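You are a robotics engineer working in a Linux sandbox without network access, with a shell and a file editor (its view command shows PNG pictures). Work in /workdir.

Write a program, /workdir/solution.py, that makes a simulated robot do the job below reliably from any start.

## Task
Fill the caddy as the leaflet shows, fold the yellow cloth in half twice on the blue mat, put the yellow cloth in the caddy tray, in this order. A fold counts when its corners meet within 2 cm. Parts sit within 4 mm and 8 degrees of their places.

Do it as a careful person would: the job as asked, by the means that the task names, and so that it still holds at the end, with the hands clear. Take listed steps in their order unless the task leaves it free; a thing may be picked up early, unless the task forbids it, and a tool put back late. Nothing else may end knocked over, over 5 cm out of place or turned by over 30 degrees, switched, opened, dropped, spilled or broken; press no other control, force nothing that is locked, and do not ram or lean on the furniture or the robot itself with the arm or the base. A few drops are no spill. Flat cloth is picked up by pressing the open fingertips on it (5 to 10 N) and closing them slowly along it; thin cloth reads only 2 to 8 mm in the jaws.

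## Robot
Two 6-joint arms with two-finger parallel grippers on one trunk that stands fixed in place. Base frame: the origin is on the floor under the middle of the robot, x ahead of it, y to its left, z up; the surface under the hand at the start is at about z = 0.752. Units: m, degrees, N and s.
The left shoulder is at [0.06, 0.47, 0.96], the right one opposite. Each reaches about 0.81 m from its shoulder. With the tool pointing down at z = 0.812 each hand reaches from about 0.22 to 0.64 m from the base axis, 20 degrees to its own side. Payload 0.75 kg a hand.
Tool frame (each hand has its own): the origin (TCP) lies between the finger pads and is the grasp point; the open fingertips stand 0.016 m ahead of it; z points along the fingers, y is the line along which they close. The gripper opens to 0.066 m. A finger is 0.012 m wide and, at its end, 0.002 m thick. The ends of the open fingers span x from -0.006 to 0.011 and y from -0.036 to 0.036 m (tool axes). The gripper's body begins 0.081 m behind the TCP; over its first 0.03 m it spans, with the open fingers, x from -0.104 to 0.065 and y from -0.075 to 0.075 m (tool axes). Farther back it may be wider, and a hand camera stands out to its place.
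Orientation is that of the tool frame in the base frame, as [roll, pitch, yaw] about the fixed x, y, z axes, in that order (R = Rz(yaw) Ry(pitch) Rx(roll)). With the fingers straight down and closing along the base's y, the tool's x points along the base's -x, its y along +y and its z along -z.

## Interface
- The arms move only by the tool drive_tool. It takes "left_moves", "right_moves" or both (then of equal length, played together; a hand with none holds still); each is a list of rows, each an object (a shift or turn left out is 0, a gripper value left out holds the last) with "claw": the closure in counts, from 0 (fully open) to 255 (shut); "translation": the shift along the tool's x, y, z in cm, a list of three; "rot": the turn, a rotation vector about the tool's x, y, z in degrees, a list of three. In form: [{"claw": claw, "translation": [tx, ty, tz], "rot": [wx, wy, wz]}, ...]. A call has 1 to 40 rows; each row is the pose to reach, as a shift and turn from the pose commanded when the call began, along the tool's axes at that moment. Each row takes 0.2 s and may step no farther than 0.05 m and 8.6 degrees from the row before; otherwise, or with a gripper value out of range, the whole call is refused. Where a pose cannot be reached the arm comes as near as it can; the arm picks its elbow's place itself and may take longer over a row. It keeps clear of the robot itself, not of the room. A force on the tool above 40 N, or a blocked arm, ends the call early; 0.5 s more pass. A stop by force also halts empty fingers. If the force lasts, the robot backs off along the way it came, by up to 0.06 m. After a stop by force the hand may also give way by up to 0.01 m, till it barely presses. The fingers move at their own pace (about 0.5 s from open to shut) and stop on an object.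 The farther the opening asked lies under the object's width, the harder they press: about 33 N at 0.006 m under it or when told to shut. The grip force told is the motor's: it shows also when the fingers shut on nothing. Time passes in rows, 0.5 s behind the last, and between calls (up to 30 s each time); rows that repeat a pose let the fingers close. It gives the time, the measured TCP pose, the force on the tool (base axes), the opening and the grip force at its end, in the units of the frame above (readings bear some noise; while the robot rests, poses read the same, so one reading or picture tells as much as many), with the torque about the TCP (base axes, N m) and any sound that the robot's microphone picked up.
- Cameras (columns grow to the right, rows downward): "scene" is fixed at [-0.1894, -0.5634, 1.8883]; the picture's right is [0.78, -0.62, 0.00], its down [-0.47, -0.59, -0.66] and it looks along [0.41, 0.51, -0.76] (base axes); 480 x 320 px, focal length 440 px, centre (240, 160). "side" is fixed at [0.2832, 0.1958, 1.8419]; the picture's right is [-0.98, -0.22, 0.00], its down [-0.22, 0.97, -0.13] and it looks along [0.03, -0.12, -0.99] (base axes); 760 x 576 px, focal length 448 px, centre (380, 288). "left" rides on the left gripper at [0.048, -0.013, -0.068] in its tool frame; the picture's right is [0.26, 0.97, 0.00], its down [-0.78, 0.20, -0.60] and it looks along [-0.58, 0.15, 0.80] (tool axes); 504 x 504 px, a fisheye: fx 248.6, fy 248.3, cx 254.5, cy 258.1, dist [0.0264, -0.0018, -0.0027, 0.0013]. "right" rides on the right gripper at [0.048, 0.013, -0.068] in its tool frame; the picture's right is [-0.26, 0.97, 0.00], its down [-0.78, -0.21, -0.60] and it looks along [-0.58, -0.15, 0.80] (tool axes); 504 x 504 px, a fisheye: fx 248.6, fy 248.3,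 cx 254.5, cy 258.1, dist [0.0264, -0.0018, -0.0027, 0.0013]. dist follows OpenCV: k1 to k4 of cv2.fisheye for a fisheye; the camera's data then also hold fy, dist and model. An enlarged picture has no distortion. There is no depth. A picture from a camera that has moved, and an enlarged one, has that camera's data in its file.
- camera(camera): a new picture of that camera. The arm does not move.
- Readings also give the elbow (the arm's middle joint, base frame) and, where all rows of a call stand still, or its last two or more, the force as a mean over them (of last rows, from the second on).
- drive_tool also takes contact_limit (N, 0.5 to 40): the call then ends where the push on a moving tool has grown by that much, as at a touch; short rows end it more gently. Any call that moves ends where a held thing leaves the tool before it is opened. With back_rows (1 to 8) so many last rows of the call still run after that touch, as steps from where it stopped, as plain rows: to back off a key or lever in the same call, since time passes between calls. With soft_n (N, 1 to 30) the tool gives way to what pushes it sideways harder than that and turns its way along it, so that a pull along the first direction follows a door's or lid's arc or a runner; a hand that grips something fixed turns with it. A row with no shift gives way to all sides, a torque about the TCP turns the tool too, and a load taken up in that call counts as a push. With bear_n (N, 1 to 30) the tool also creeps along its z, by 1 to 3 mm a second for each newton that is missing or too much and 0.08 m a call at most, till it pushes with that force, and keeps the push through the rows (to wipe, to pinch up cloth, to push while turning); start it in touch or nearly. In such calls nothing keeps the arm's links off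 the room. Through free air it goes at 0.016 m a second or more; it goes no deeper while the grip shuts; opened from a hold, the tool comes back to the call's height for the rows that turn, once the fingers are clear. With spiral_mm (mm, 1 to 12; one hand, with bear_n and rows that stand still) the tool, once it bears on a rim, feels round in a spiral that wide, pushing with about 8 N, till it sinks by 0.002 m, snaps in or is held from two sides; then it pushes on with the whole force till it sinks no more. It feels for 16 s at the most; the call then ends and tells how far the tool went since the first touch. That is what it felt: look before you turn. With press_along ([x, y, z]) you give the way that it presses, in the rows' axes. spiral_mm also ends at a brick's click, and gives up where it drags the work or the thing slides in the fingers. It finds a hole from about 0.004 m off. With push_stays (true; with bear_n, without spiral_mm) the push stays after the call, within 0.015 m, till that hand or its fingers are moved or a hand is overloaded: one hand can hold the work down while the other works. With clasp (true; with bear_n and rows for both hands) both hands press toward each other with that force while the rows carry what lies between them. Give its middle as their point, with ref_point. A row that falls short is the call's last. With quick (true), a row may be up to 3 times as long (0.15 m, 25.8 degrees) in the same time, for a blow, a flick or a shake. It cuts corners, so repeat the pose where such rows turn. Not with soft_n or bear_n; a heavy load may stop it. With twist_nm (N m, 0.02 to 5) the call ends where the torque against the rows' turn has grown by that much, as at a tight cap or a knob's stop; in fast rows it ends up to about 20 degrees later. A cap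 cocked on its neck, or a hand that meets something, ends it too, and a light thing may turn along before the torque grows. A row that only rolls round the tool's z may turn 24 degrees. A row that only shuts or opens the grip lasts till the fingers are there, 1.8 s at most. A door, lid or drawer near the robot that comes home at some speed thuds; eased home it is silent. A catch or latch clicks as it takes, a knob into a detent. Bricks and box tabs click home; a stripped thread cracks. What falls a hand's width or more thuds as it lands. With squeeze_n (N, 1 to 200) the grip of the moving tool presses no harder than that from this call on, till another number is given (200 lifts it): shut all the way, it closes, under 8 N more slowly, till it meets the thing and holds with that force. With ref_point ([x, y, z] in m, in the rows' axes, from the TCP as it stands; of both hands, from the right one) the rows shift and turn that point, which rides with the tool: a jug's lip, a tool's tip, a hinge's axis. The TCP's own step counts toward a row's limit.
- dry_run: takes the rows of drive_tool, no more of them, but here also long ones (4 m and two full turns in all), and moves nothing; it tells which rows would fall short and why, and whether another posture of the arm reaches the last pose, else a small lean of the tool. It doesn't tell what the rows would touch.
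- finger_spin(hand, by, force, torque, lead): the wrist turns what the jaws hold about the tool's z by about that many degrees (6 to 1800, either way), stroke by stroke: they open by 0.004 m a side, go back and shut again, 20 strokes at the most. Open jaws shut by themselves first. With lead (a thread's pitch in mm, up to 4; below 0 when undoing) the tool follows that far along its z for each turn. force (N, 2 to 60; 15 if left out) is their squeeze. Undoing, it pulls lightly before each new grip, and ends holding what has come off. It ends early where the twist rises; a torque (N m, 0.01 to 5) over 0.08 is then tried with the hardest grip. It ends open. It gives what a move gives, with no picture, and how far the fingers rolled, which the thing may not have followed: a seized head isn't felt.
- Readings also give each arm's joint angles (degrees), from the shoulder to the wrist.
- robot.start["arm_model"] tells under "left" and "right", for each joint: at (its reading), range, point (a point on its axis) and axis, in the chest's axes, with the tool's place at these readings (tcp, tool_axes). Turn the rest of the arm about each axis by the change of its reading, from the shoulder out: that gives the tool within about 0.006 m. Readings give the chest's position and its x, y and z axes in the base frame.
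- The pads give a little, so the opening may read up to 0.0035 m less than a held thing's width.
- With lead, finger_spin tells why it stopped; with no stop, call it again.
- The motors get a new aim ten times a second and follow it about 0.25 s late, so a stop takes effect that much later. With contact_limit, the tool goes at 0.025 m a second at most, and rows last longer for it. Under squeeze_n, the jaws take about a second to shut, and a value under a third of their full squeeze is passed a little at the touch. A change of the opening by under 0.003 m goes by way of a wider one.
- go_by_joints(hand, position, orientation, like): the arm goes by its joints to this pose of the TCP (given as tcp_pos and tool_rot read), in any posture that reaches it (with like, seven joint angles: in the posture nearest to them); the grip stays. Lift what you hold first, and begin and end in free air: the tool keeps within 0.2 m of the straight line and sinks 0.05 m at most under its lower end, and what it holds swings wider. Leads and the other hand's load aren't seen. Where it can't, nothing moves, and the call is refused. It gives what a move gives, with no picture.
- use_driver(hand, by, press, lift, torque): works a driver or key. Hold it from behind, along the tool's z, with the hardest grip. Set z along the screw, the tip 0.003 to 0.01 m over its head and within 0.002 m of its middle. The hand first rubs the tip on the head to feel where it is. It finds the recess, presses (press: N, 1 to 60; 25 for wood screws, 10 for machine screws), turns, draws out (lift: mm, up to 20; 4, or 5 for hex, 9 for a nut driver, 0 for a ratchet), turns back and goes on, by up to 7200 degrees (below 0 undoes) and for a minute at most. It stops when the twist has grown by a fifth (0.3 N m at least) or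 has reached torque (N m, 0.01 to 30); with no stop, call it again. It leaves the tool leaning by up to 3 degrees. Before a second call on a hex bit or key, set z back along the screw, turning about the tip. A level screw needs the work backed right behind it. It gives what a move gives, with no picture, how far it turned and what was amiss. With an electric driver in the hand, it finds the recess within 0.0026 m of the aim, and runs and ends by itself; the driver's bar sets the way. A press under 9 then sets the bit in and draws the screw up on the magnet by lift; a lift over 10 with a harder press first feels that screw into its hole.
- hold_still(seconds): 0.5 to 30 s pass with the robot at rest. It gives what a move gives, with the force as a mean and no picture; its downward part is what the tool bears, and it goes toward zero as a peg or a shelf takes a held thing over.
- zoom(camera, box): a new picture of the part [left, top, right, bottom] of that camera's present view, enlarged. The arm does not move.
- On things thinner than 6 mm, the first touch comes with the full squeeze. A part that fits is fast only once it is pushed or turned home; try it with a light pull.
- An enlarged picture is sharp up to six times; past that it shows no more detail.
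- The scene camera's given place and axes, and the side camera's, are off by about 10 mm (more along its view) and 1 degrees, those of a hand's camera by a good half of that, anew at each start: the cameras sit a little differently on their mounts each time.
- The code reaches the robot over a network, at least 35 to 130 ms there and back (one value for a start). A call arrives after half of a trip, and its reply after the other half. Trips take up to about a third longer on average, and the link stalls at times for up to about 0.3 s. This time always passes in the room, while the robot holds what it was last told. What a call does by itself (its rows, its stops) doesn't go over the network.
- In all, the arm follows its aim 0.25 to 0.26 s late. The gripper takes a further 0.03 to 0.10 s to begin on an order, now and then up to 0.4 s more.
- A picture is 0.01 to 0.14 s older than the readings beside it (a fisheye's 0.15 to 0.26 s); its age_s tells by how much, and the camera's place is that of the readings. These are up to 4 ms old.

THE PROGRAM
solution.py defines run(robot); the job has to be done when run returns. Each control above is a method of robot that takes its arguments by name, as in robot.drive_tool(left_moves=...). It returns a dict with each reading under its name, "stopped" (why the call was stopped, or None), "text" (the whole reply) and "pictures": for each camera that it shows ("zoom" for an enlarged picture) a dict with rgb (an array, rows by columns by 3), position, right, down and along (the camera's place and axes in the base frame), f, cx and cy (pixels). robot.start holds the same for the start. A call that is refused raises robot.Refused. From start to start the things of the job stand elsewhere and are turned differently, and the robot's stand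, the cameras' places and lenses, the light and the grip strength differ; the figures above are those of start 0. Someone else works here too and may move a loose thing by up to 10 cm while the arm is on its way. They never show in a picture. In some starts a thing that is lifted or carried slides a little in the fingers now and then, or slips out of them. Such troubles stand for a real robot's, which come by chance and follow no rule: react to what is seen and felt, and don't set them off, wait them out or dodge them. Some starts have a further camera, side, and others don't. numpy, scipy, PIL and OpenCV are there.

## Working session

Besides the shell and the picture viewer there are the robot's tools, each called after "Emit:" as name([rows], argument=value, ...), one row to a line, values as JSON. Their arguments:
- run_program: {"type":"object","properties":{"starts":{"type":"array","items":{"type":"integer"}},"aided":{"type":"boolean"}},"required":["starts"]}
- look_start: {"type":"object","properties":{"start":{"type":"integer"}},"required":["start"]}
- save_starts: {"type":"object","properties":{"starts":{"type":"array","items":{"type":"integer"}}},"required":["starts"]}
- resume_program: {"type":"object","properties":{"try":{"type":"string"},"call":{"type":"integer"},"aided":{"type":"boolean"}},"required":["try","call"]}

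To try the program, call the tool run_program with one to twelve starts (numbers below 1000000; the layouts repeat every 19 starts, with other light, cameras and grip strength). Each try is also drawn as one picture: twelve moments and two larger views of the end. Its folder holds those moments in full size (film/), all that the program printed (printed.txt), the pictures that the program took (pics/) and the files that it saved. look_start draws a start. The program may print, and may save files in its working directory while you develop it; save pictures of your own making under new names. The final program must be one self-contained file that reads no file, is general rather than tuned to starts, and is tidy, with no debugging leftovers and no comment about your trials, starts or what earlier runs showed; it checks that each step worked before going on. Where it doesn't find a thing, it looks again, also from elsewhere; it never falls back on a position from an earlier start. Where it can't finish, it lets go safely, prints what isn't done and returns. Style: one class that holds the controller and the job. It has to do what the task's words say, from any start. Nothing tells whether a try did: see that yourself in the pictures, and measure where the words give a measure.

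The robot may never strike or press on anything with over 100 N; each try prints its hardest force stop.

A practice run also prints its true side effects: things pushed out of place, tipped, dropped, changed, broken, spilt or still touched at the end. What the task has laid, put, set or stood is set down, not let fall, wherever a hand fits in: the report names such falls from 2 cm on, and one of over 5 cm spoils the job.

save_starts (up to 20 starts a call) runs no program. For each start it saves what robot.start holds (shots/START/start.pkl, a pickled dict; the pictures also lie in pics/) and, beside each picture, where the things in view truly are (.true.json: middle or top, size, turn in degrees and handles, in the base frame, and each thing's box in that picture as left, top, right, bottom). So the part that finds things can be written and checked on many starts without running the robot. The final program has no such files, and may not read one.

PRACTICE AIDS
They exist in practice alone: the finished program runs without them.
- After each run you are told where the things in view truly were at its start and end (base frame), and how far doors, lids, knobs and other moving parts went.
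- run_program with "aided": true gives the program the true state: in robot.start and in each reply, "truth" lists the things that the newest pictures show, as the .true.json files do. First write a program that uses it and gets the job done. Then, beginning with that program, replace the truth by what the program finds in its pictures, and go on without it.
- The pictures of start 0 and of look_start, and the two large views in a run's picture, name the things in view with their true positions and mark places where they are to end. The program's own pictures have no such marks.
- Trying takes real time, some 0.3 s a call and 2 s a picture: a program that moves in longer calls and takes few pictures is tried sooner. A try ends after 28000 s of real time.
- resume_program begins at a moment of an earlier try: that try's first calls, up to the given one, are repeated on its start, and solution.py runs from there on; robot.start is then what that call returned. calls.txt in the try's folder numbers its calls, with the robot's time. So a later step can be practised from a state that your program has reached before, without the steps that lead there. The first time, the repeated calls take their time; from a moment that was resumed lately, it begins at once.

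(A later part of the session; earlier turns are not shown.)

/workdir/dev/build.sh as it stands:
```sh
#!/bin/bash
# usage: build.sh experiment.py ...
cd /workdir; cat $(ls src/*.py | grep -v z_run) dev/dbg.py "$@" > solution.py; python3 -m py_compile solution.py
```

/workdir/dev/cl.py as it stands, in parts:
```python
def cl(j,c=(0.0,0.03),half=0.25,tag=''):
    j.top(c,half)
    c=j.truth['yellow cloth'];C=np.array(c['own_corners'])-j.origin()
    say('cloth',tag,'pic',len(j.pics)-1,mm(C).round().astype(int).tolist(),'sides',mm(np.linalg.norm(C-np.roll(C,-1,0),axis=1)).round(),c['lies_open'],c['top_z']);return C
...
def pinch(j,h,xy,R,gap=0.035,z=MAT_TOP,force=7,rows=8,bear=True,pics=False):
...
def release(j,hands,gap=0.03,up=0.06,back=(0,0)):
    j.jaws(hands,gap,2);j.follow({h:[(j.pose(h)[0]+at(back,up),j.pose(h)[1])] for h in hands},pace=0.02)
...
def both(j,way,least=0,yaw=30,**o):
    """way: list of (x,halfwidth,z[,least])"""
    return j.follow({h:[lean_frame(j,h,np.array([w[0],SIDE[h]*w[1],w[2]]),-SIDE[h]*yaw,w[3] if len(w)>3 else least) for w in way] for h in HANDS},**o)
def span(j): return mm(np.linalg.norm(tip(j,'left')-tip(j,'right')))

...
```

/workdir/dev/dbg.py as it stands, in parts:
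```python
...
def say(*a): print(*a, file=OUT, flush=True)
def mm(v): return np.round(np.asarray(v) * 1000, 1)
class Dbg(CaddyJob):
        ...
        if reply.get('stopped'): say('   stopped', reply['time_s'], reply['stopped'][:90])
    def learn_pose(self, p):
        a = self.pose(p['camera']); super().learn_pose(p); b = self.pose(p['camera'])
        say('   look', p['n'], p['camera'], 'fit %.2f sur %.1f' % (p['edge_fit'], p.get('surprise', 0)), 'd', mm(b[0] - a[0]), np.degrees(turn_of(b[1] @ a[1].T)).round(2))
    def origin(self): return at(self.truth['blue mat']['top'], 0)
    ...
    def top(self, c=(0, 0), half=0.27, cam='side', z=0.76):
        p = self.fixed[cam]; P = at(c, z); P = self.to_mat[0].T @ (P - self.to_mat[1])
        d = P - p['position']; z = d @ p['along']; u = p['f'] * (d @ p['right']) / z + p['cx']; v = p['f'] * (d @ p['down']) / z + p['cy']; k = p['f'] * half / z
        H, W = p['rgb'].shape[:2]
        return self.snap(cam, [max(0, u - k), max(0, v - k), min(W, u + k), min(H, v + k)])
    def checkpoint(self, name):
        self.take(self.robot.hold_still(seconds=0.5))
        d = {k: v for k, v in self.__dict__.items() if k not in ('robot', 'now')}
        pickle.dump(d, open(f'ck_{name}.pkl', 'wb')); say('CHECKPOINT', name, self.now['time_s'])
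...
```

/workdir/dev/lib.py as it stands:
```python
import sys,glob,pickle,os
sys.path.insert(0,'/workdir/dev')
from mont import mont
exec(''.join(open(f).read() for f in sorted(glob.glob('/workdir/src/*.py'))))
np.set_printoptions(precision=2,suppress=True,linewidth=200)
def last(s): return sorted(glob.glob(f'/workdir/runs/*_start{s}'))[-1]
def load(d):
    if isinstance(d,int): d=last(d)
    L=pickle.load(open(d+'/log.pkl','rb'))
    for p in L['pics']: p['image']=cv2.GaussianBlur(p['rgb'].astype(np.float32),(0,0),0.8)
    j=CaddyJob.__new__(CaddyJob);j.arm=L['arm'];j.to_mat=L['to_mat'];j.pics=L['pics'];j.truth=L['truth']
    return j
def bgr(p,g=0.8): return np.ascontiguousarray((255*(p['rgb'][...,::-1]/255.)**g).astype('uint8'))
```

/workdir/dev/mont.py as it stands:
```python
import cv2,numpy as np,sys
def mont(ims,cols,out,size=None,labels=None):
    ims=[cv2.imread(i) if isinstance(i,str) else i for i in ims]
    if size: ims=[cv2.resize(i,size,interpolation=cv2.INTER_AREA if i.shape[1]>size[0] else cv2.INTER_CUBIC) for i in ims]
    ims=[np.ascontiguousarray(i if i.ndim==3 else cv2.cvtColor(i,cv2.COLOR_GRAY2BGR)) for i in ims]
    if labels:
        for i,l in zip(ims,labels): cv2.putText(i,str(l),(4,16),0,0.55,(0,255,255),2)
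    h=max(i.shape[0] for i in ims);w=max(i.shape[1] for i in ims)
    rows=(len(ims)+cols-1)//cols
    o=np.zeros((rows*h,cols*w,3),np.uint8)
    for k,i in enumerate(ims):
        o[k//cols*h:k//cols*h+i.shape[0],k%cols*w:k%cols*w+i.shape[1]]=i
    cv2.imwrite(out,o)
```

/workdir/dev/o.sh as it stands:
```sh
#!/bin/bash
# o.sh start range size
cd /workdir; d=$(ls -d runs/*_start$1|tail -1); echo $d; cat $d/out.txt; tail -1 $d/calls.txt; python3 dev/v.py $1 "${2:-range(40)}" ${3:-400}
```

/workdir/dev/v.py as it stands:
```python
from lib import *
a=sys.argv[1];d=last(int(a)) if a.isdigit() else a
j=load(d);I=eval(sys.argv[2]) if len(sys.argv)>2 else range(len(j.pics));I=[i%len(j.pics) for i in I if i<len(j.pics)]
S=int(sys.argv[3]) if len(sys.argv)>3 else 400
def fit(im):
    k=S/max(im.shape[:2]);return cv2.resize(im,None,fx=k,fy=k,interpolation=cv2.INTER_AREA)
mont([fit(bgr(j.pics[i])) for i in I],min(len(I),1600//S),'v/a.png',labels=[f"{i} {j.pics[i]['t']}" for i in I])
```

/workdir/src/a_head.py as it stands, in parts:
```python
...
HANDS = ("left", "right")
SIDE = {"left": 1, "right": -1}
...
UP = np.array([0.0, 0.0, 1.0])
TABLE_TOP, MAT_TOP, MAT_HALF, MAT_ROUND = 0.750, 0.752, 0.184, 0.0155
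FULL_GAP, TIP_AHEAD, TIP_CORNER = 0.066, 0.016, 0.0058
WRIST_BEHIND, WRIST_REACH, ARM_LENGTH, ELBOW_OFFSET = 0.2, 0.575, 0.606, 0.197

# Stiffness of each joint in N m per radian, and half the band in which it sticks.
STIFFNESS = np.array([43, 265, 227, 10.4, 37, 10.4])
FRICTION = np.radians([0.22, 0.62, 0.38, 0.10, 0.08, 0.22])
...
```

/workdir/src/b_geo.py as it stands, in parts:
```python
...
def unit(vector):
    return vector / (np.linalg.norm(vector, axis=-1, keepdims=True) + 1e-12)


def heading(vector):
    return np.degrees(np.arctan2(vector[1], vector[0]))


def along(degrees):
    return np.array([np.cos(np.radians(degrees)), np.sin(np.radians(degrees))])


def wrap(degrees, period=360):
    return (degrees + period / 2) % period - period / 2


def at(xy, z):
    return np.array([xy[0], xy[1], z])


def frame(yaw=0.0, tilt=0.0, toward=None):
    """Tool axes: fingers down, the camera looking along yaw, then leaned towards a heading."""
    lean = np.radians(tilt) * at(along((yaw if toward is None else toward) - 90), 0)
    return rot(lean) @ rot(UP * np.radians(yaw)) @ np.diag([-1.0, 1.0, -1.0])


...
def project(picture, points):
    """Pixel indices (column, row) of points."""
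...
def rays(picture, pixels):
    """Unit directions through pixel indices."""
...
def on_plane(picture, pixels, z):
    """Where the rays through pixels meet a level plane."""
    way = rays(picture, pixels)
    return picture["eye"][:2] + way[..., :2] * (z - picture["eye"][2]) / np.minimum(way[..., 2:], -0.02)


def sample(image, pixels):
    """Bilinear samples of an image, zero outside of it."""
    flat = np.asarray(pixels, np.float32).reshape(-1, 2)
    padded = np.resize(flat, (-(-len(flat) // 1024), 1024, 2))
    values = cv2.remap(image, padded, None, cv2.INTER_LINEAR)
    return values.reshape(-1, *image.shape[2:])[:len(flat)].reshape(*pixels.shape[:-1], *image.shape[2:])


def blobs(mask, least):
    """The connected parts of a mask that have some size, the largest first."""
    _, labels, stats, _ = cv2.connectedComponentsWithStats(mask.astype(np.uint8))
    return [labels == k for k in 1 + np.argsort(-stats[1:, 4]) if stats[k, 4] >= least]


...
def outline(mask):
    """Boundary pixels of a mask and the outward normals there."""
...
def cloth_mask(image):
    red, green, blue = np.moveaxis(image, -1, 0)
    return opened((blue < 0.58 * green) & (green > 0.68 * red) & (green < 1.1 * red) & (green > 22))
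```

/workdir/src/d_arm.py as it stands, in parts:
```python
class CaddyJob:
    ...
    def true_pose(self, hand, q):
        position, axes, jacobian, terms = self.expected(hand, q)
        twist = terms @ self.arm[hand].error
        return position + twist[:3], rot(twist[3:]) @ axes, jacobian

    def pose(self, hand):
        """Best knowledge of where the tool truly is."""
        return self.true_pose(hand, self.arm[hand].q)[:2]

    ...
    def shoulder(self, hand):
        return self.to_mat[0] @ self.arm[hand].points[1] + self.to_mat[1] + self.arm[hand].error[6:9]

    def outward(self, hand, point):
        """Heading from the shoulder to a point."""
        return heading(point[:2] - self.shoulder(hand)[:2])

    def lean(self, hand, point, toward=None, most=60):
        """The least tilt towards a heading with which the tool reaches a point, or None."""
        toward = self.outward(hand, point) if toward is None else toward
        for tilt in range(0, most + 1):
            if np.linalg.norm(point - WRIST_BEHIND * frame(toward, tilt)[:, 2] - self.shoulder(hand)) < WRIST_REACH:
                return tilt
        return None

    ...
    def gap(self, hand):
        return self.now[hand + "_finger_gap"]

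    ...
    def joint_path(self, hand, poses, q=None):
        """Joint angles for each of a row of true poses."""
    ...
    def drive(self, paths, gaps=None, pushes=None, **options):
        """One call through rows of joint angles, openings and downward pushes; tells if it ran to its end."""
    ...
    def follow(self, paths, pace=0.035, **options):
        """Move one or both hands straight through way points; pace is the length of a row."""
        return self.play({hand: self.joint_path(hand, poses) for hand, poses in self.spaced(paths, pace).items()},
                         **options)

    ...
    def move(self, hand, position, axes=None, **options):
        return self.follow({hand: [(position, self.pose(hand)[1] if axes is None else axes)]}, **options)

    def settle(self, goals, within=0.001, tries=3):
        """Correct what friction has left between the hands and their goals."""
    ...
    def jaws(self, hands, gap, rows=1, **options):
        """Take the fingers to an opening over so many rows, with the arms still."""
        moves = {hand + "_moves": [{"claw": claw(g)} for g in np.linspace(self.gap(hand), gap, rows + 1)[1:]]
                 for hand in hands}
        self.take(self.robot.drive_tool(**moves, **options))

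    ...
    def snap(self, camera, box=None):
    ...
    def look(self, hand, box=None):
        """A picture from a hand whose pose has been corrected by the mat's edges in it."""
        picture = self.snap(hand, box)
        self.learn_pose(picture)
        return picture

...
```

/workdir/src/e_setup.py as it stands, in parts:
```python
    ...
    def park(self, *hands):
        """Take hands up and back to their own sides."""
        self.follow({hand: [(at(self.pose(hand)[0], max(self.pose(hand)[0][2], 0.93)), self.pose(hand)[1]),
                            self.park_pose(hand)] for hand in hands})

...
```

```bash
cd /workdir && dev/o.sh 3 | grep -v look
```

```text
runs/016_start3
cloth  pic 0 [[6, 385, 757], [35, 306, 751], [177, 268, 751], [157, 431, 769]] sides [ 84. 147. 165. 158.] 0.32 0.812
  angle 155.8444666001994
  take left [ 54.4 324.8] u 44.0 yaw 44.0
  press left 36.9 tip-goal [0.6 0.4 2. ] F [-2.0, 0.3, 11.0] tilt 0.0
  shut left 44.1 tip-goal [-1.2  1.1  2.9] F [1.6, 0.1, 8.9] gap 0.0067 11.6
  up 45.9 [ 0.5  0.1 21.6] gap 0.0048 28.8
hang t 53.0 left [ -61.8  -37.4 1194.7] F [2.0, -2.5, 0.4] gap 0.0039 29.2
   q [53. 11. 69.  1. 40.  2.]
cloth  pic 1 [[46, -61, 1104], [-64, -16, 1145], [-66, -67, 960], [-62, -142, 1022]] sides [126. 192.  97. 158.] 0.13 1.211
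lowest 2 0.24
pre t 56.4 right [ -75.  -225.8  972.7] F [0.6, 1.0, 1.4] gap 0.0659 0.1
   q [ 40.  -5. 130. -11.   1.  13.]
shut t 61.2 right [-58.7 -56.7 981.1] F [-1.0, -2.8, 0.8] gap 0.0019 28.5
hang t 71.3 right [ -60.7  -42.8 1311.6] F [-0.4, -0.4, -3.1] gap 0.0019 28.4
   q [53.  9. 61.  0. 29.  1.]
cloth  pic 5 [[-105, -75, 1148], [-33, 21, 1124], [-48, -32, 1292], [-91, -94, 1313]] sides [122. 177.  78. 167.] 0.12 1.361
lowest 1 0.18599999999999994
CHECKPOINT hangA 72.7
pre t 78.0 left [-118.8  117.5 1166.2] F [1.7, -2.6, 1.1] gap 0.0655 0.0
   q [ 47. -24. 124.  41.  -1. -38.]
shut t 82.1 left [ -24.7    9.6 1144.9] F [-1.1, 2.4, -0.3] gap 0.002 29.3
CHECKPOINT AC 83.4
50 83.4 s hold_still
```

View /workdir/v/a.png

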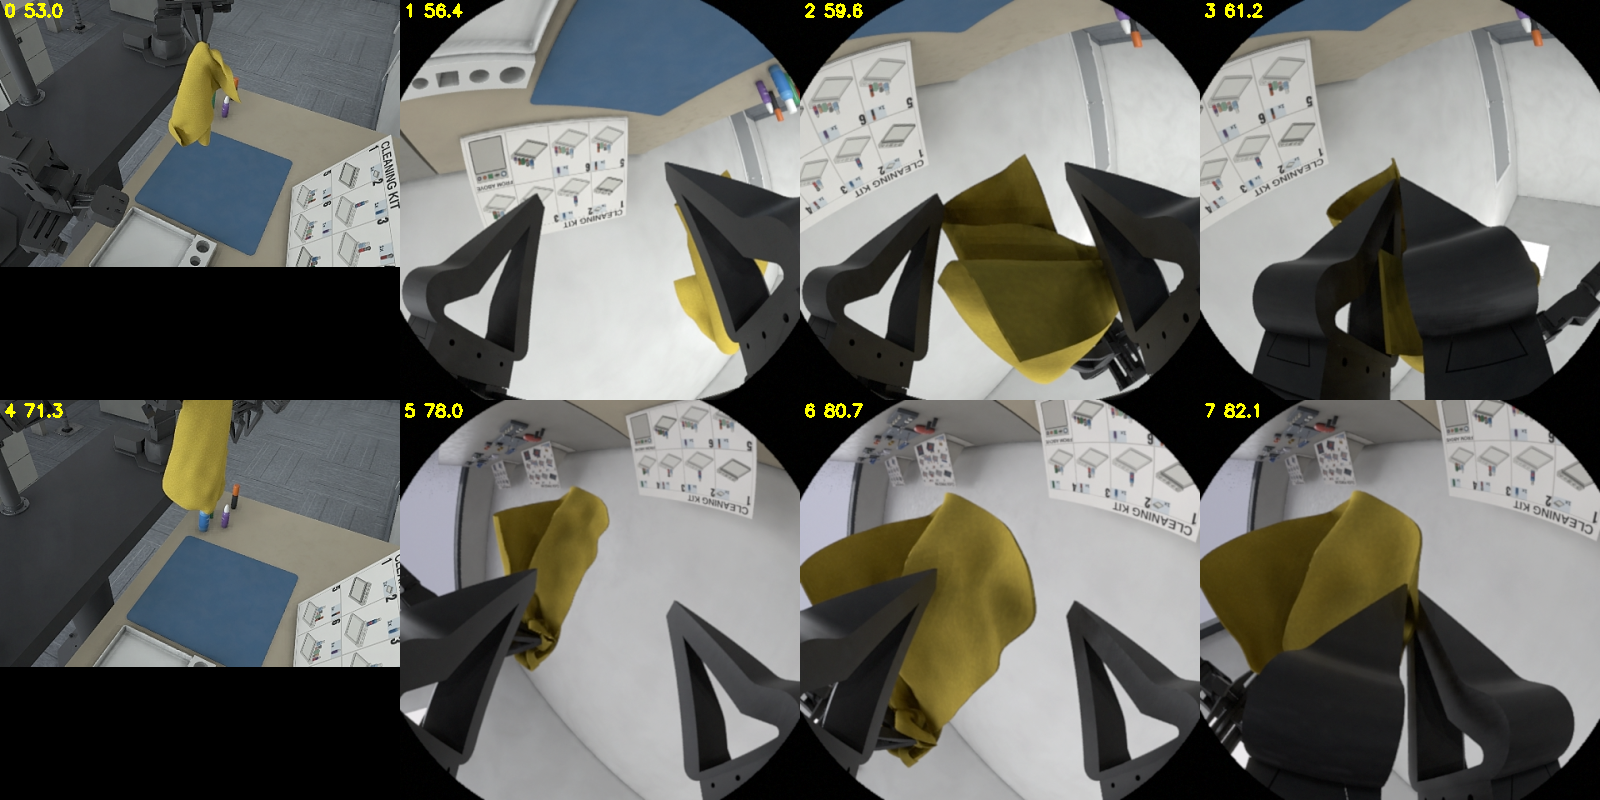

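```bash
cd /workdir && python3 - <<'E'
import sys;sys.path.insert(0,'dev')
from lib import *
j=load(3)
for p in j.pics:
    if p['q'] is not None: print(p['n'],p['camera'],np.degrees(p['q']).round(),p['tool'][0],p['tool'][1][:,2])
import glob
F=sorted(glob.glob(last(3)+'/film/*.png'));print(F)
ims=[cv2.imread(f) for f in F[6:12]];print(ims[0].shape)
mont(ims,3,'v/a.png',(530,400))
E
```

```text
1 right [ 40.  -5. 130. -13.   1.  15.] [-0.07 -0.23  0.97] [ 0.61  0.52 -0.59]
2 right [ 52.  20. 113.  -0. -33.   2.] [-0.06 -0.06  0.98] [ 0.6   0.78 -0.17]
3 right [ 52.  20. 113.   0. -34.   1.] [-0.06 -0.06  0.98] [ 0.6   0.78 -0.17]
5 left [ 47. -24. 124.  48.  -1. -45.] [-0.12  0.12  1.17] [ 0.66 -0.73 -0.18]
6 left [ 47.   4. 101.  17.  -6. -13.] [-0.03  0.01  1.14] [ 0.67 -0.73 -0.18]
7 left [ 47.   4. 101.  17.  -6. -13.] [-0.03  0.01  1.14] [ 0.67 -0.73 -0.17]
['/workdir/runs/016_start3/film/00_26s.png', '/workdir/runs/016_start3/film/01_34s.png', '/workdir/runs/016_start3/film/02_44s.png', '/workdir/runs/016_start3/film/03_44s.png', '/workdir/runs/016_start3/film/04_53s.png', '/workdir/runs/016_start3/film/05_60s.png', '/workdir/runs/016_start3/film/06_67s.png', '/workdir/runs/016_start3/film/07_73s.png', '/workdir/runs/016_start3/film/08_78s.png', '/workdir/runs/016_start3/film/09_78s.png', '/workdir/runs/016_start3/film/10_83s.png', '/workdir/runs/016_start3/film/11_83s.png']
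(400, 640, 3)
```

View /workdir/v/a.png

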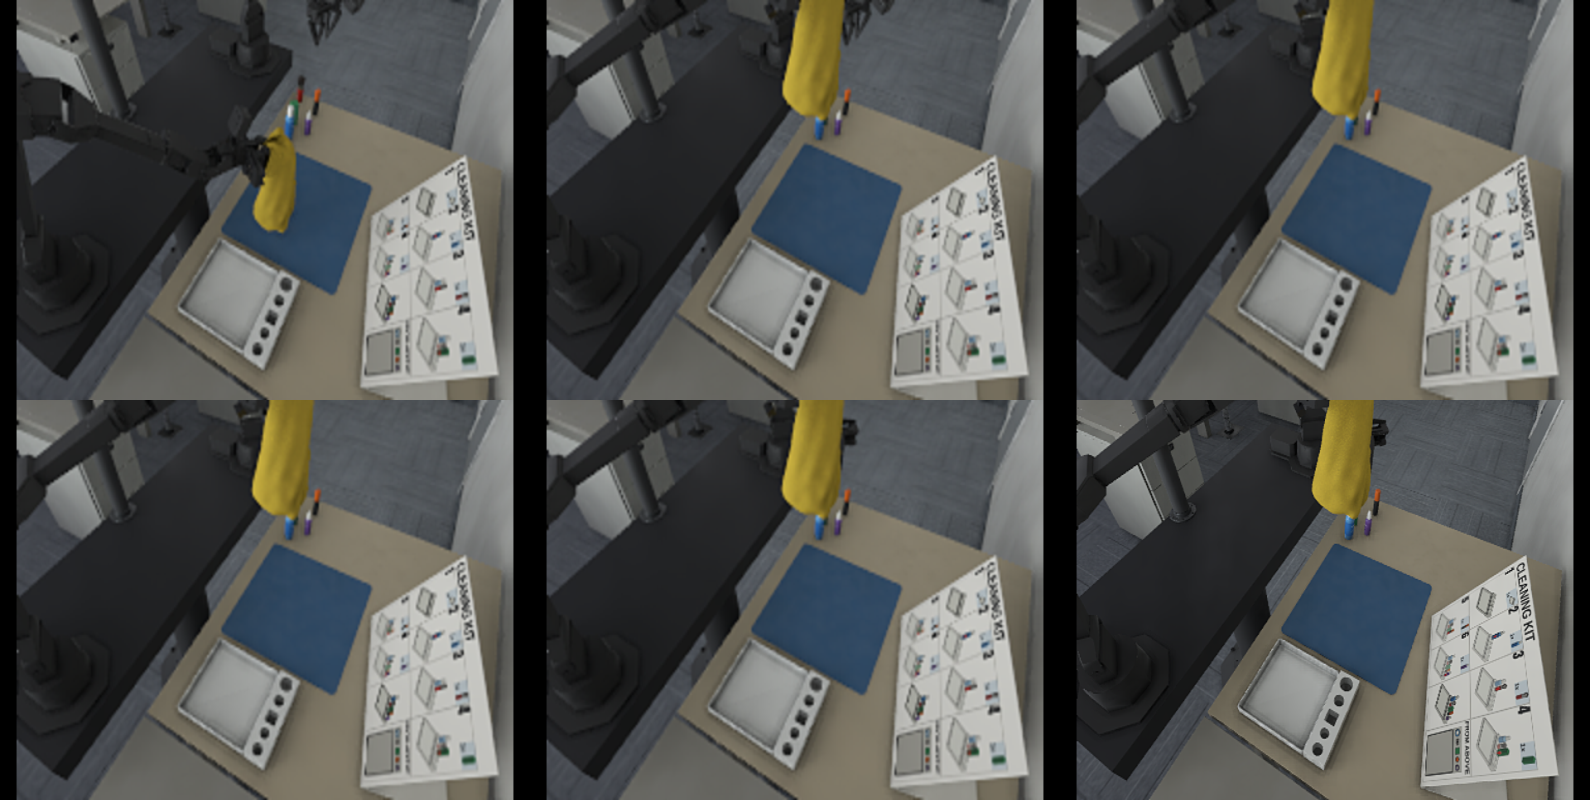

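```bash
cd /workdir
python3 - <<'E'
s=open('dev/dbg.py').read()
s=s.replace('''    def learn_pose(''','''    def drive(self, paths, *a, **o):
        ok = super().drive(paths, *a, **o)
        for h, P in paths.items():
            miss = np.linalg.norm(self.true_pose(h, P[-1])[0] - self.pose(h)[0])
            if ok and miss > 0.03: say('   MISS', h, mm(miss), self.now['text'][:160].replace('\\n', ' '))
        return ok
    def learn_pose(''')
s=s.replace("        say('   look', p['n']","        if p['edge_fit'] < 0.8 or np.linalg.norm(b[0] - a[0]) > 0.003: say('   look', p['n']")
open('dev/dbg.py','w').write(s)
E
cat >> dev/cl.py <<'E'
def grab(j,h,g,yaw=None,gap=0.04,**o):
    g=np.array(g,float);out=j.outward(h,g);yaw=out if yaw is None else out+wrap(yaw-out,180)
    pinch(j,h,g,frame(yaw,j.lean(h,at(g,MAT_TOP+TIP_AHEAD),yaw)),gap=gap,**o)
def stretch(j,x,z,w0,least=40):
    w=w0
    while w<0.24:
        both(j,[(x,w,z,least)],rest=1,pace=0.02);s=span(j);say('   span',round(2000*w),s,j.gap('left'),j.gap('right'))
        if 2000*w-s>9: break
        w+=0.0125
    return s/2000
def lay(j,w,drop=0.31,far=0.14,near=-0.165):
    z=MAT_TOP+drop
    both(j,[(far,w,z+0.03,50)],rest=3);j.top((0.05,0),0.3,'scene',.92)
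    both(j,[(far-0.04,w,z-0.03,50),(near+0.09,w,0.835,40),(near,w,0.762,30)],rest=1,pace=0.025);say('span',span(j),j.gap('left'),j.gap('right'));j.top((0,0),0.25,'scene',.78)
    release(j,HANDS,back=(-0.02,0),gap=0.04);j.park(*HANDS);return cl(j)
E
cat > dev/e14.py <<'E'
CK='/workdir/runs/010_start3/ck_dragged.pkl'
def experiment(j):
    L,Rr='left','right'
    C=cl(j)
    grab(j,L,(-0.008,0.13),-90);grab(j,Rr,(0.018,-0.085),90)
    both(j,[(0.02,0.1,0.85,25),(0.03,0.1,1.1,40)],rest=3)
    w=stretch(j,0.03,1.1,0.11);C=cl(j);j.pics.pop()
    C=lay(j,w)
    j.checkpoint('laid')
E
dev/build.sh dev/cl.py dev/e14.py
```

```text
(no output)
```

Emit:
resume_program(try="010_start3", call=29, aided=true)

```text
start 3: the program ran to its end; ended at 112 s after 27 calls; force stops 0; side effects: none; picture: runs/017_start3/film.png
truly, at the start (base frame, m): screen mist bottle middle [0.319, 0.275, 0.806], turned 108.0 degrees; dusting brush middle [0.279, 0.461, 0.796], turned -12.0 degrees; swab box middle [0.307, 0.341, 0.79], turned 126.0 degrees; lens pen middle [0.364, 0.424, 0.796], turned -70.0 degrees; dropper bottle middle [0.374, 0.321, 0.793], turned -69.0 degrees; yellow cloth middle [0.585, 0.385, 0.767], its own corners [[0.476, 0.425, 0.757], [0.505, 0.346, 0.751], [0.647, 0.308, 0.751], [0.627, 0.471, 0.769]], 32% lying open; blue mat top [0.47, 0.04, 0.752], turned -90.0 degrees; caddy tray top [0.405, -0.27, 0.754], turned -90.0 degrees; cleaning caddy middle [0.433, -0.27, 0.767], turned -90.0 degrees
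truly, at the end (base frame, m): screen mist bottle middle [0.319, 0.275, 0.806], turned 108.0 degrees; dusting brush middle [0.279, 0.461, 0.796], turned -12.0 degrees; swab box middle [0.307, 0.341, 0.79], turned 126.0 degrees; lens pen middle [0.364, 0.424, 0.796], turned -70.0 degrees; dropper bottle middle [0.374, 0.321, 0.793], turned -69.0 degrees; yellow cloth middle [0.428, 0.044, 0.766], its own corners [[0.413, 0.182, 0.754], [0.421, 0.107, 0.753], [0.41, -0.094, 0.753], [0.47, -0.095, 0.755]], 32% lying open; blue mat top [0.47, 0.04, 0.752], turned -90.0 degrees; caddy tray top [0.405, -0.27, 0.754], turned -90.0 degrees; cleaning caddy middle [0.433, -0.27, 0.767], turned -90.0 degrees
```

```bash
cd /workdir && dev/o.sh 3
```

```text
runs/017_start3
cloth  pic 0 [[34, 184, 765], [-23, 155, 759], [65, -113, 753], [168, -14, 753]] sides [ 64. 282. 143. 239.] 0.5 0.784
  press left 64.1 tip-goal [-0.8  0.3  2.2] F [2.3, -2.3, 10.7] tilt 0.0
  shut left 71.3 tip-goal [-1.8  2.1  3.3] F [1.1, -0.6, 8.0] gap 0.0076 12.4
  up 73.0 [-0.1  1.8 20.3] gap 0.0022 28.8
  press right 81.4 tip-goal [ 0.1 -2.3  3.8] F [-2.6, -1.4, 7.8] tilt 11.0
  shut right 88.7 tip-goal [ 1.9 -3.5  3.6] F [2.4, 1.3, 8.4] gap 0.0054 5.1
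  up 90.4 [-2.   0.  21.3] gap 0.002 29.2
   span 220 218.0 0.0022 0.002
   span 245 228.4 0.0023 0.002
cloth  pic 1 [[-4, 129, 963], [34, 61, 999], [-5, -142, 978], [63, -135, 975]] sides [ 86. 208.  68. 273.] 0.13 1.115
   MISS left 136.7 time_s: 104.1 left_tcp_pos: [0.4074, 0.1666, 0.8677] left_tool_rot: [-166.9, 40.2, 158.8] left_force: [-0.2, -3.6, 0.7] left_moment: [0.06, -0.05, -0.13] left_f
   MISS right 116.9 time_s: 104.1 left_tcp_pos: [0.4074, 0.1666, 0.8677] left_tool_rot: [-166.9, 40.2, 158.8] left_force: [-0.2, -3.6, 0.7] left_moment: [0.06, -0.05, -0.13] left_f
span 231.9 0.0023 0.002
cloth  pic 3 [[-57, 142, 754], [-49, 67, 753], [-60, -134, 753], [0, -135, 755]] sides [ 75. 201.  60. 283.] 0.32 0.799
CHECKPOINT laid 111.5
56 111.5 s hold_still
```

View /workdir/v/a.png

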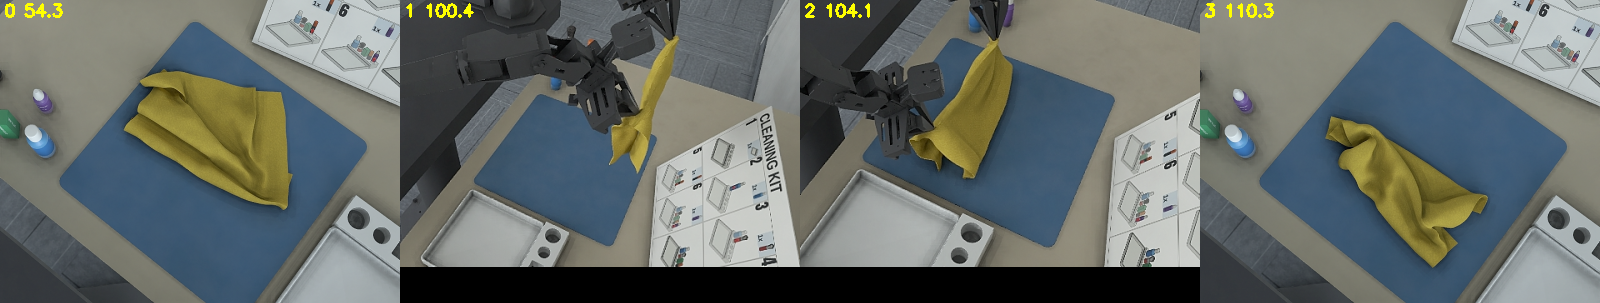

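```bash
cd /workdir
cat >> src/b_geo.py <<'E'


def cloth_outline(picture, z=MAT_TOP + 0.002):
    """Where the cloth's outline in a picture lies, taken to be at one height."""
    parts = blobs(cloth_mask(picture["image"]), 200)
    return on_plane(picture, outline(sum(parts, np.zeros(picture["rgb"].shape[:2])))[0], z)


def on_cloth(picture, xy, z=MAT_TOP + 0.002):
    """Whether a picture shows cloth at each of some points."""
    points = np.concatenate([xy, np.full((*xy.shape[:-1], 1), z)], -1)
    return sample(cloth_mask(picture["image"]).astype(np.float32), project(picture, points)) > 0.5


def disc(radius, step=0.001):
    grid = np.stack(np.meshgrid(*[np.arange(-radius, radius + step / 2, step)] * 2), -1).reshape(-1, 2)
    return grid[np.linalg.norm(grid, axis=1) <= radius]
E
cat > src/f_cloth.py <<'E'

    # Handling cloth

    def tip(self, hand):
        position, axes = self.pose(hand)
        return position + TIP_AHEAD * axes[:, 2]

    def tip_pose(self, hand, point, yaw, toward=None, least=0):
        """The tool pose with the fingertips at a point, leaning no more than the reach needs."""
        toward = self.outward(hand, point) if toward is None else toward
        for tilt in range(least, 85):
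            axes = frame(yaw, tilt, toward)
            if np.linalg.norm(point - (WRIST_BEHIND + TIP_AHEAD) * axes[:, 2] - self.shoulder(hand)) < WRIST_REACH:
                return point - TIP_AHEAD * axes[:, 2], axes
        raise RuntimeError(f"the {hand} hand cannot reach {np.round(point, 3)}")

    def travel(self, hand, pose, clear=0.87, **options):
        """Go to a pose by way of a height that is clear of what stands on the table."""
        position, axes = self.pose(hand)
        way = [(at(p, clear), r) for p, r in ((position, axes), pose) if p[2] < clear - 0.005]
        if np.linalg.norm((position - pose[0])[:2]) < 0.04:
            way = []
        return self.follow({hand: way + [pose]}, **options)

    def look_at(self, hand, xy, height, yaw=None):
        """A picture from an open hand that points at a spot on the table from some height."""
        yaw = self.outward(hand, xy) if yaw is None else yaw
        for tilt in range(0, 60, 2):
            axes = frame(yaw, tilt, self.outward(hand, xy))
            position = at(xy, MAT_TOP) - axes[:, 2] * height / -axes[2, 2] - 0.03 * axes[:, 0]
            if np.linalg.norm(position - WRIST_BEHIND * axes[:, 2] - self.shoulder(hand)) < WRIST_REACH:
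                break
        self.travel(hand, (position, axes), rest=2, gap=FULL_GAP)
        return self.look(hand)

    def holds(self, hand):
        return self.gap(hand) > 0.0008

    def pinch(self, hand, xy, yaw, gap=0.04, z=MAT_TOP, force=7):
        """Press the open fingertips on the cloth, close them along it and lift it a little."""
        position, axes = self.tip_pose(hand, at(xy, z), yaw, yaw)
        above = (position + 0.025 * UP, axes)
        self.travel(hand, above, gap=gap, rest=1)
        self.settle({hand: above}, 0.002)
        heights = [0.018, 0.011, 0.007, 0.004, 0.002, 0.002, 0.002]
        self.drive({hand: self.joint_path(hand, [(position + height * UP, axes) for height in heights])},
                   pushes=[0, 0, 0, 0, force / 2, force, force])
        self.jaws([hand], 0, rows=6, bear_n=force, press_along=(-axes[2]).tolist())
        self.follow({hand: [(position + 0.015 * UP, axes)]}, pace=0.008, gap=0, rest=1)
        return self.holds(hand)

    def carry(self, ways, yaws, **options):
        """Take fingertips through points, each hand at its yaw."""
        return self.follow({hand: [self.tip_pose(hand, point, yaws[hand]) for point in way]
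                            for hand, way in ways.items()}, **options)
E
cat > dev/cl2.py <<'E'
def cl(j,c=(0.0,0.03),half=0.25,tag='',keep=True):
    j.top(c,half)
    if not keep: j.pics.pop()
    if not j.truth: return
    c=j.truth['yellow cloth'];C=np.array(c['own_corners'])-j.origin()
    say('cloth',tag,'pic',len(j.pics)-1,mm(C).round().astype(int).tolist(),'sides',mm(np.linalg.norm(C-np.roll(C,-1,0),axis=1)).round(),c['lies_open'],c['top_z']);return C
def span(j): return np.linalg.norm(j.tip('left')-j.tip('right'))
def take_tip(j,h,xy,away,gap=0.036,d=0.03,z=MAT_TOP,tries=3):
    for _ in range(tries):
        p=j.look_at(h,xy,0.12);o=cloth_outline(p);o=o[np.linalg.norm(o-xy,axis=1)<0.06]
        xy=o[np.argmax(o@away)];D=disc(0.04);m=on_cloth(p,xy+D);u=unit(D[m].mean(0));g=xy+u*d
        out=j.outward(h,g);yaw=out+np.clip(wrap(heading(u)-out,180),-50,50)
        ok=j.pinch(h,g,yaw,gap,z);say('  take',h,j.now['time_s'],'tip',mm(xy),'angle',round(m.mean()*360),'u',round(heading(u)),'yaw',round(yaw),'tilt',np.degrees(np.arccos(-j.pose(h)[1][2,2])).round(),ok,j.gap(h),j.now[h+'_gripper_force'])
        if ok: return yaw
        gap+=0.008;d+=0.005
    raise RuntimeError('no pinch')
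def release(j,hands,gap=0.04,up=0.06,back=(0,0)):
    j.jaws(hands,gap,2);j.follow({h:[(j.pose(h)[0]+at(back,up),j.pose(h)[1])] for h in hands},pace=0.02)
def pair(x,w,z,mid=None):
    mid=max(0,w/2-0.15) if mid is None else mid
    return {h:np.array([x,mid+SIDE[h]*w/2,z]) for h in HANDS}
def ways(*P): return {h:[p[h] for p in P] for h in HANDS}
def lay2(j,yaws):
    w=max(0.2,span(j)-0.02)
    j.carry(ways({h:j.tip(h)+UP*0.08 for h in HANDS},pair(0.02,w,1.07)),yaws,rest=2)
    while w<0.46:
        w+=0.025;j.carry(ways(pair(0.02,w,1.07)),yaws,rest=1,pace=0.02);say('   span',mm(w),mm(span(j)),j.gap('left'),j.gap('right'))
        if w-span(j)>0.01:break
    w=span(j);cl(j,keep=False)
    j.carry(ways(pair(0.13,w,1.07)),yaws,rest=3);j.top((0.05,0),0.3,'scene',.92)
    j.carry(ways(pair(0.09,w,1.01),pair(-0.075,w,0.83),pair(-0.165,w,0.762)),yaws,rest=1,pace=0.025)
    return w
E
cat > dev/e15.py <<'E'
CK='/workdir/runs/009_start3/ck_ready.pkl'
def experiment(j):
    L,Rr='left','right';yaws={L:-35,Rr:35}
    p=j.look_at(L,np.array([0.1,0.32]),0.25);o=cloth_outline(p,0.765);c=o.mean(0);t=o[np.argmax((o-c)@along(-40))]
    take_tip(j,L,t,unit(t-c),z=TABLE_TOP,gap=0.04,d=0.025)
    j.carry({L:[j.tip(L)+UP*0.3,np.array([0.08,-0.08,1.17])]},yaws,rest=3);cl(j,keep=False);j.top((0.05,0),0.3,'scene',.95)
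    end=np.array([-0.165,0.27,0.762]);a=j.tip(L);j.carry({L:[a+(end-a)*k for k in(.25,.5,.75,1)]},yaws,pace=0.025)
    p=j.look_at(Rr,np.array([0,0.0]),0.3);o=cloth_outline(p);t=o[np.argmax(np.linalg.norm(o-end[:2],axis=1))];cl(j)
    take_tip(j,Rr,t,unit(t-end[:2]))
    w=lay2(j,yaws);release(j,[L])
    p=j.look_at(L,np.array([0,0.03]),0.3);o=cloth_outline(p);t=o[np.argmax(o[:,0])];cl(j);j.checkpoint('tri')
    take_tip(j,L,t,along(0))
    w=lay2(j,yaws);j.checkpoint('held');release(j,HANDS,back=(-0.02,0));j.park(*HANDS);cl(j);j.checkpoint('laid')
E
dev/build.sh dev/cl2.py dev/e15.py
```

```text
(no output)
```

Emit:
resume_program(try="009_start3", call=18, aided=true)

```text
start 3: the program ran to its end; ended at 61 s after 18 calls; force stops 0; side effects: wc mist on the floor; wc cloth is still touched; picture: runs/018_start3/film.png
truly, at the start (base frame, m): screen mist bottle middle [0.319, 0.275, 0.806], turned 108.0 degrees; dusting brush middle [0.279, 0.461, 0.796], turned -12.0 degrees; swab box middle [0.307, 0.341, 0.79], turned 126.0 degrees; lens pen middle [0.364, 0.424, 0.796], turned -70.0 degrees; dropper bottle middle [0.374, 0.321, 0.793], turned -69.0 degrees; yellow cloth middle [0.585, 0.385, 0.767], its own corners [[0.476, 0.425, 0.757], [0.505, 0.346, 0.751], [0.647, 0.308, 0.751], [0.627, 0.471, 0.769]], 32% lying open; blue mat top [0.47, 0.04, 0.752], turned -90.0 degrees; caddy tray top [0.405, -0.27, 0.754], turned -90.0 degrees; cleaning caddy middle [0.433, -0.27, 0.767], turned -90.0 degrees
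truly, at the end (base frame, m): screen mist bottle middle [0.092, 0.376, 0.016], turned 92.0 degrees; dusting brush middle [0.279, 0.461, 0.796], turned -12.0 degrees; swab box middle [0.28, 0.388, 0.763], turned 28.0 degrees; lens pen middle [0.364, 0.424, 0.796], turned -70.0 degrees; dropper bottle middle [0.374, 0.321, 0.793], turned -69.0 degrees; yellow cloth middle [0.365, 0.237, 0.761], its own corners [[0.423, 0.142, 0.759], [0.398, 0.134, 0.762], [0.335, 0.251, 0.775], [0.339, 0.157, 0.771]], 28% lying open; blue mat top [0.47, 0.04, 0.752], turned -90.0 degrees; caddy tray top [0.405, -0.27, 0.754], turned -90.0 degrees; cleaning caddy middle [0.433, -0.27, 0.767], turned -90.0 degrees
EXC
```

```bash
cd /workdir && dev/o.sh 3
```

```text
runs/018_start3
  take left 42.5 tip [180.8 256.3] angle 113 u 121 yaw -59 tilt 8.0 True 0.0024 28.8
cloth  pic 1 [[47, 6, 847], [70, -133, 924], [125, -80, 1192], [91, -51, 996]] sides [161. 279. 201. 166.] 0.11 1.202
   look 3 right fit 1.00 sur 1.9 d [ 1.3 -3.  -0.9] [ 0.25 -0.17 -0.04]
cloth  pic 4 [[-47, 101, 759], [-72, 94, 761], [-134, 211, 775], [-131, 117, 772]] sides [ 26. 133.  94.  86.] 0.28 0.781
Traceback (most recent call last):
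  File "solution.py", line 667, in run
    try: experiment(j)
         ~~~~~~~~~~^^^
  File "solution.py", line 710, in experiment
    take_tip(j,Rr,t,unit(t-end[:2]))
    ~~~~~~~~^^^^^^^^^^^^^^^^^^^^^^^^
  File "solution.py", line 682, in take_tip
    ok=j.pinch(h,g,yaw,gap,z);say('  take',h,j.now['time_s'],'tip',mm(xy),'angle',round(m.mean()*360),'u',round(heading(u)),'yaw',round(yaw),'tilt',np.degrees(np.arccos(-j.pose(h)[1][2,2])).round(),ok,j.gap(h),j.now[h+'_gripper_force'])
  File "solution.py", line 605, in pinch
    position, axes = self.tip_pose(hand, at(xy, z), yaw, yaw)
                     ~~~~~~~~~~~~~^^^^^^^^^^^^^^^^^^^^^^^^^^^
  File "solution.py", line 579, in tip_pose
    raise RuntimeError(f"the {hand} hand cannot reach {np.round(point, 3)}")
RuntimeError: the right hand cannot reach [-0.062  0.131  0.752]

36 60.8 s camera
```

View /workdir/v/a.png

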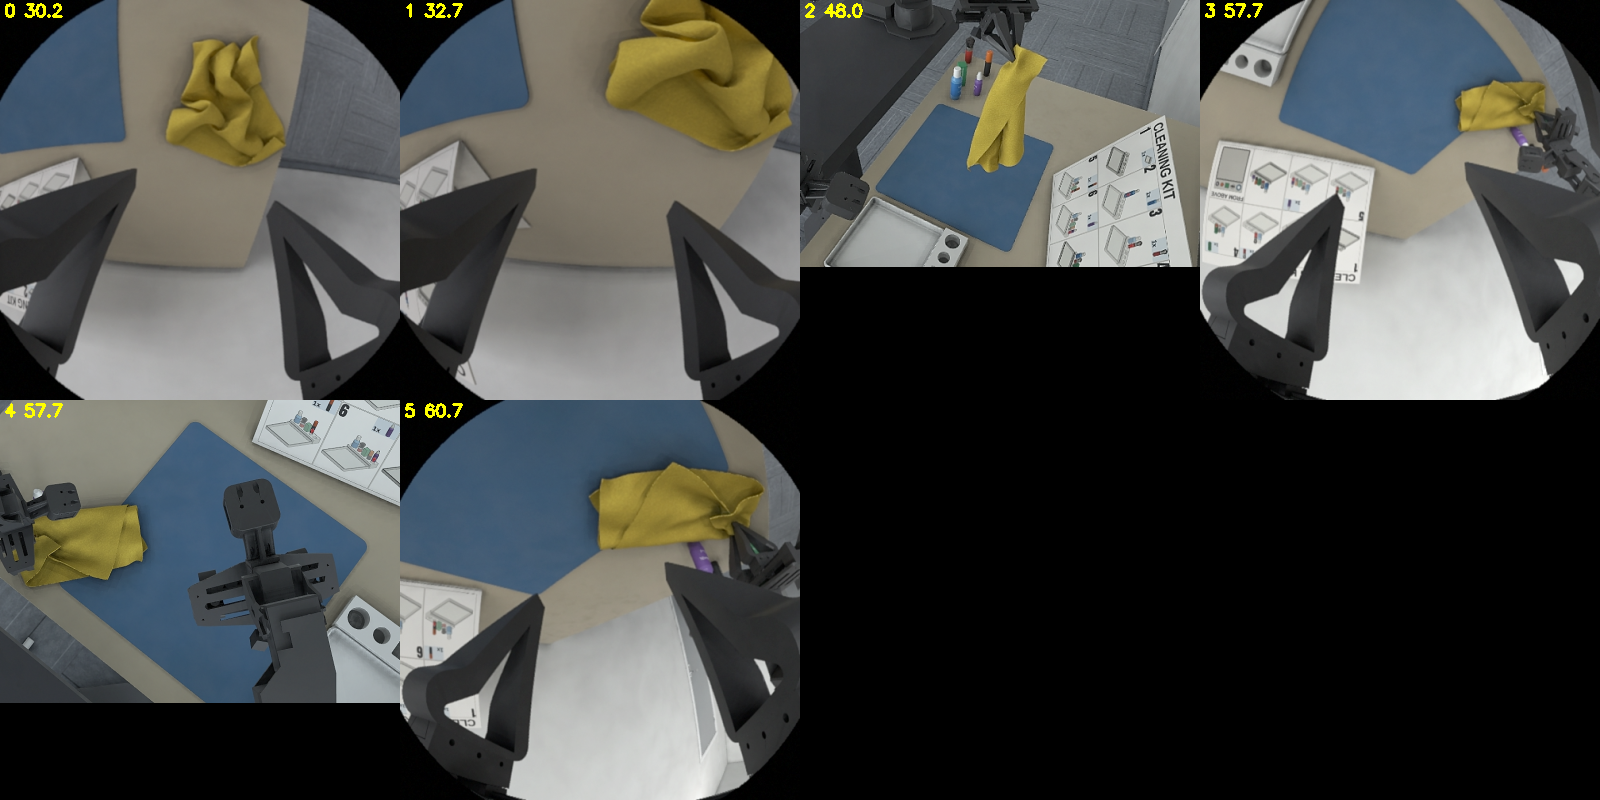

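```bash
cd /workdir && cat >> dev/cl2.py <<'E'
def drop_of(j,h,holder):
    p=j.snap(h);top=j.tip(holder)
    parts=blobs(cloth_mask(p['image']),200);w=rays(p,outline(parts[0])[0])
    t=(w[:,:2]@(top-p['eye'])[:2])/(w[:,:2]**2).sum(1);z=p['eye'][2]+t*w[:,2]
    return top[2]-z.min()
def lay2(j,yaws,drop=0.27):
    w=max(0.2,span(j)-0.02)
    j.carry(ways({h:j.tip(h)+UP*0.08 for h in HANDS},pair(0.02,w,1.07)),yaws,rest=2)
    while w<0.46:
        w+=0.025;j.carry(ways(pair(0.02,w,1.07)),yaws,rest=1,pace=0.02);say('   span',mm(w),mm(span(j)),j.gap('left'),j.gap('right'))
        if w-span(j)>0.01:break
    w=span(j);cl(j,keep=False);z=MAT_TOP+drop
    j.carry(ways(pair(0.14,w,1.07),pair(0.14,w,z+0.01)),yaws,rest=2);j.top((0.05,0),0.3,'scene',.92)
    j.carry(ways(pair(0.06,w,z-0.035),pair(-0.06,w,0.86),pair(-0.17,w,0.762)),yaws,rest=1,pace=0.025)
    return w
E
cat > dev/e15.py <<'E'
CK='/workdir/runs/009_start3/ck_ready.pkl'
def experiment(j):
    L,Rr='left','right';yaws={L:-35,Rr:35}
    p=j.look_at(L,np.array([0.1,0.32]),0.25);o=cloth_outline(p,0.765);c=o.mean(0);t=o[np.argmax((o-c)@along(-40))]
    take_tip(j,L,t,unit(t-c),z=TABLE_TOP,gap=0.04,d=0.025);del j.pics[:]
    j.carry({L:[j.tip(L)+UP*0.3,np.array([-0.03,-0.13,1.2])]},yaws,rest=1)
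    j.move(Rr,np.array([-0.16,-0.33,0.88]),frame(57,20),rest=2);d=drop_of(j,Rr,L);say('drop',d);cl(j,keep=False)
    z=MAT_TOP+d
    j.carry({L:[np.array(p) for p in((-0.03,-0.13,z+0.01),(-0.02,0.0,z-0.04),(0,0.1,z-0.11),(0.04,0.1+d-0.11,0.775))]},yaws,pace=0.025);end=j.tip(L)
    p=j.look_at(Rr,np.array([-0.02,0.0]),0.2);o=cloth_outline(p);t=o[np.argmax(np.linalg.norm(o-end[:2],axis=1))];cl(j)
    j.checkpoint('trail')
    take_tip(j,Rr,t,unit(t-end[:2]))
    w=lay2(j,yaws,0.25);release(j,[L])
    p=j.look_at(L,np.array([0,0.03]),0.3);o=cloth_outline(p);t=o[np.argmax(o[:,0])];cl(j);j.checkpoint('tri')
    take_tip(j,L,t,along(0))
    w=lay2(j,yaws);j.checkpoint('held');release(j,HANDS,back=(-0.02,0));j.park(*HANDS);cl(j);j.checkpoint('laid')
E
python3 - <<'E'
s=open('/workdir/src/f_cloth.py').read()
s=s.replace("position = at(xy, MAT_TOP) - axes[:, 2] * height / -axes[2, 2] - 0.03 * axes[:, 0]","sight = axes @ SIGHT\n            position = at(xy, MAT_TOP) - sight * height / -sight[2] - axes @ self.arm[hand].eye")
s=s.replace('"""A picture from an open hand that points at a spot on the table from some height."""','"""A picture of a spot on the table from an open hand, its camera at some height."""')
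open('/workdir/src/f_cloth.py','w').write(s)
s=open('/workdir/src/a_head.py').read()
s=s.replace("\n# Stiffness","\n# The middle of a hand camera's free view, in the tool's axes.\nSIGHT = np.array([-0.2, 0.0, 1.0])\n\n# Stiffness")
open('/workdir/src/a_head.py','w').write(s)
E
sed -i 's/j.look_at(h,xy,0.12)/j.look_at(h,xy,0.17)/' dev/cl2.py; sed -i 's/,0.25);o=/,0.32);o=/; s/,0.2);o=/,0.27);o=/; s/,0.3);o=/,0.35);o=/' dev/e15.py
dev/build.sh dev/cl2.py dev/e15.py
```

```text
(no output)
```

Emit:
resume_program(try="009_start3", call=18, aided=true)

```text
start 3: the program ran to its end; ended at 169 s after 73 calls; force stops 0; side effects: none; picture: runs/019_start3/film.png
truly, at the start (base frame, m): screen mist bottle middle [0.319, 0.275, 0.806], turned 108.0 degrees; dusting brush middle [0.279, 0.461, 0.796], turned -12.0 degrees; swab box middle [0.307, 0.341, 0.79], turned 126.0 degrees; lens pen middle [0.364, 0.424, 0.796], turned -70.0 degrees; dropper bottle middle [0.374, 0.321, 0.793], turned -69.0 degrees; yellow cloth middle [0.585, 0.385, 0.767], its own corners [[0.476, 0.425, 0.757], [0.505, 0.346, 0.751], [0.647, 0.308, 0.751], [0.627, 0.471, 0.769]], 32% lying open; blue mat top [0.47, 0.04, 0.752], turned -90.0 degrees; caddy tray top [0.405, -0.27, 0.754], turned -90.0 degrees; cleaning caddy middle [0.433, -0.27, 0.767], turned -90.0 degrees
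truly, at the end (base frame, m): screen mist bottle middle [0.319, 0.275, 0.806], turned 108.0 degrees; dusting brush middle [0.279, 0.461, 0.796], turned -12.0 degrees; swab box middle [0.307, 0.341, 0.79], turned 126.0 degrees; lens pen middle [0.364, 0.424, 0.796], turned -70.0 degrees; dropper bottle middle [0.374, 0.321, 0.793], turned -69.0 degrees; yellow cloth middle [0.403, 0.067, 0.755], its own corners [[0.274, -0.082, 0.771], [0.329, 0.146, 0.756], [0.527, 0.23, 0.753], [0.557, -0.061, 0.757]], 91% lying open; blue mat top [0.47, 0.04, 0.752], turned -90.0 degrees; caddy tray top [0.405, -0.27, 0.754], turned -90.0 degrees; cleaning caddy middle [0.433, -0.27, 0.767], turned -90.0 degrees
```

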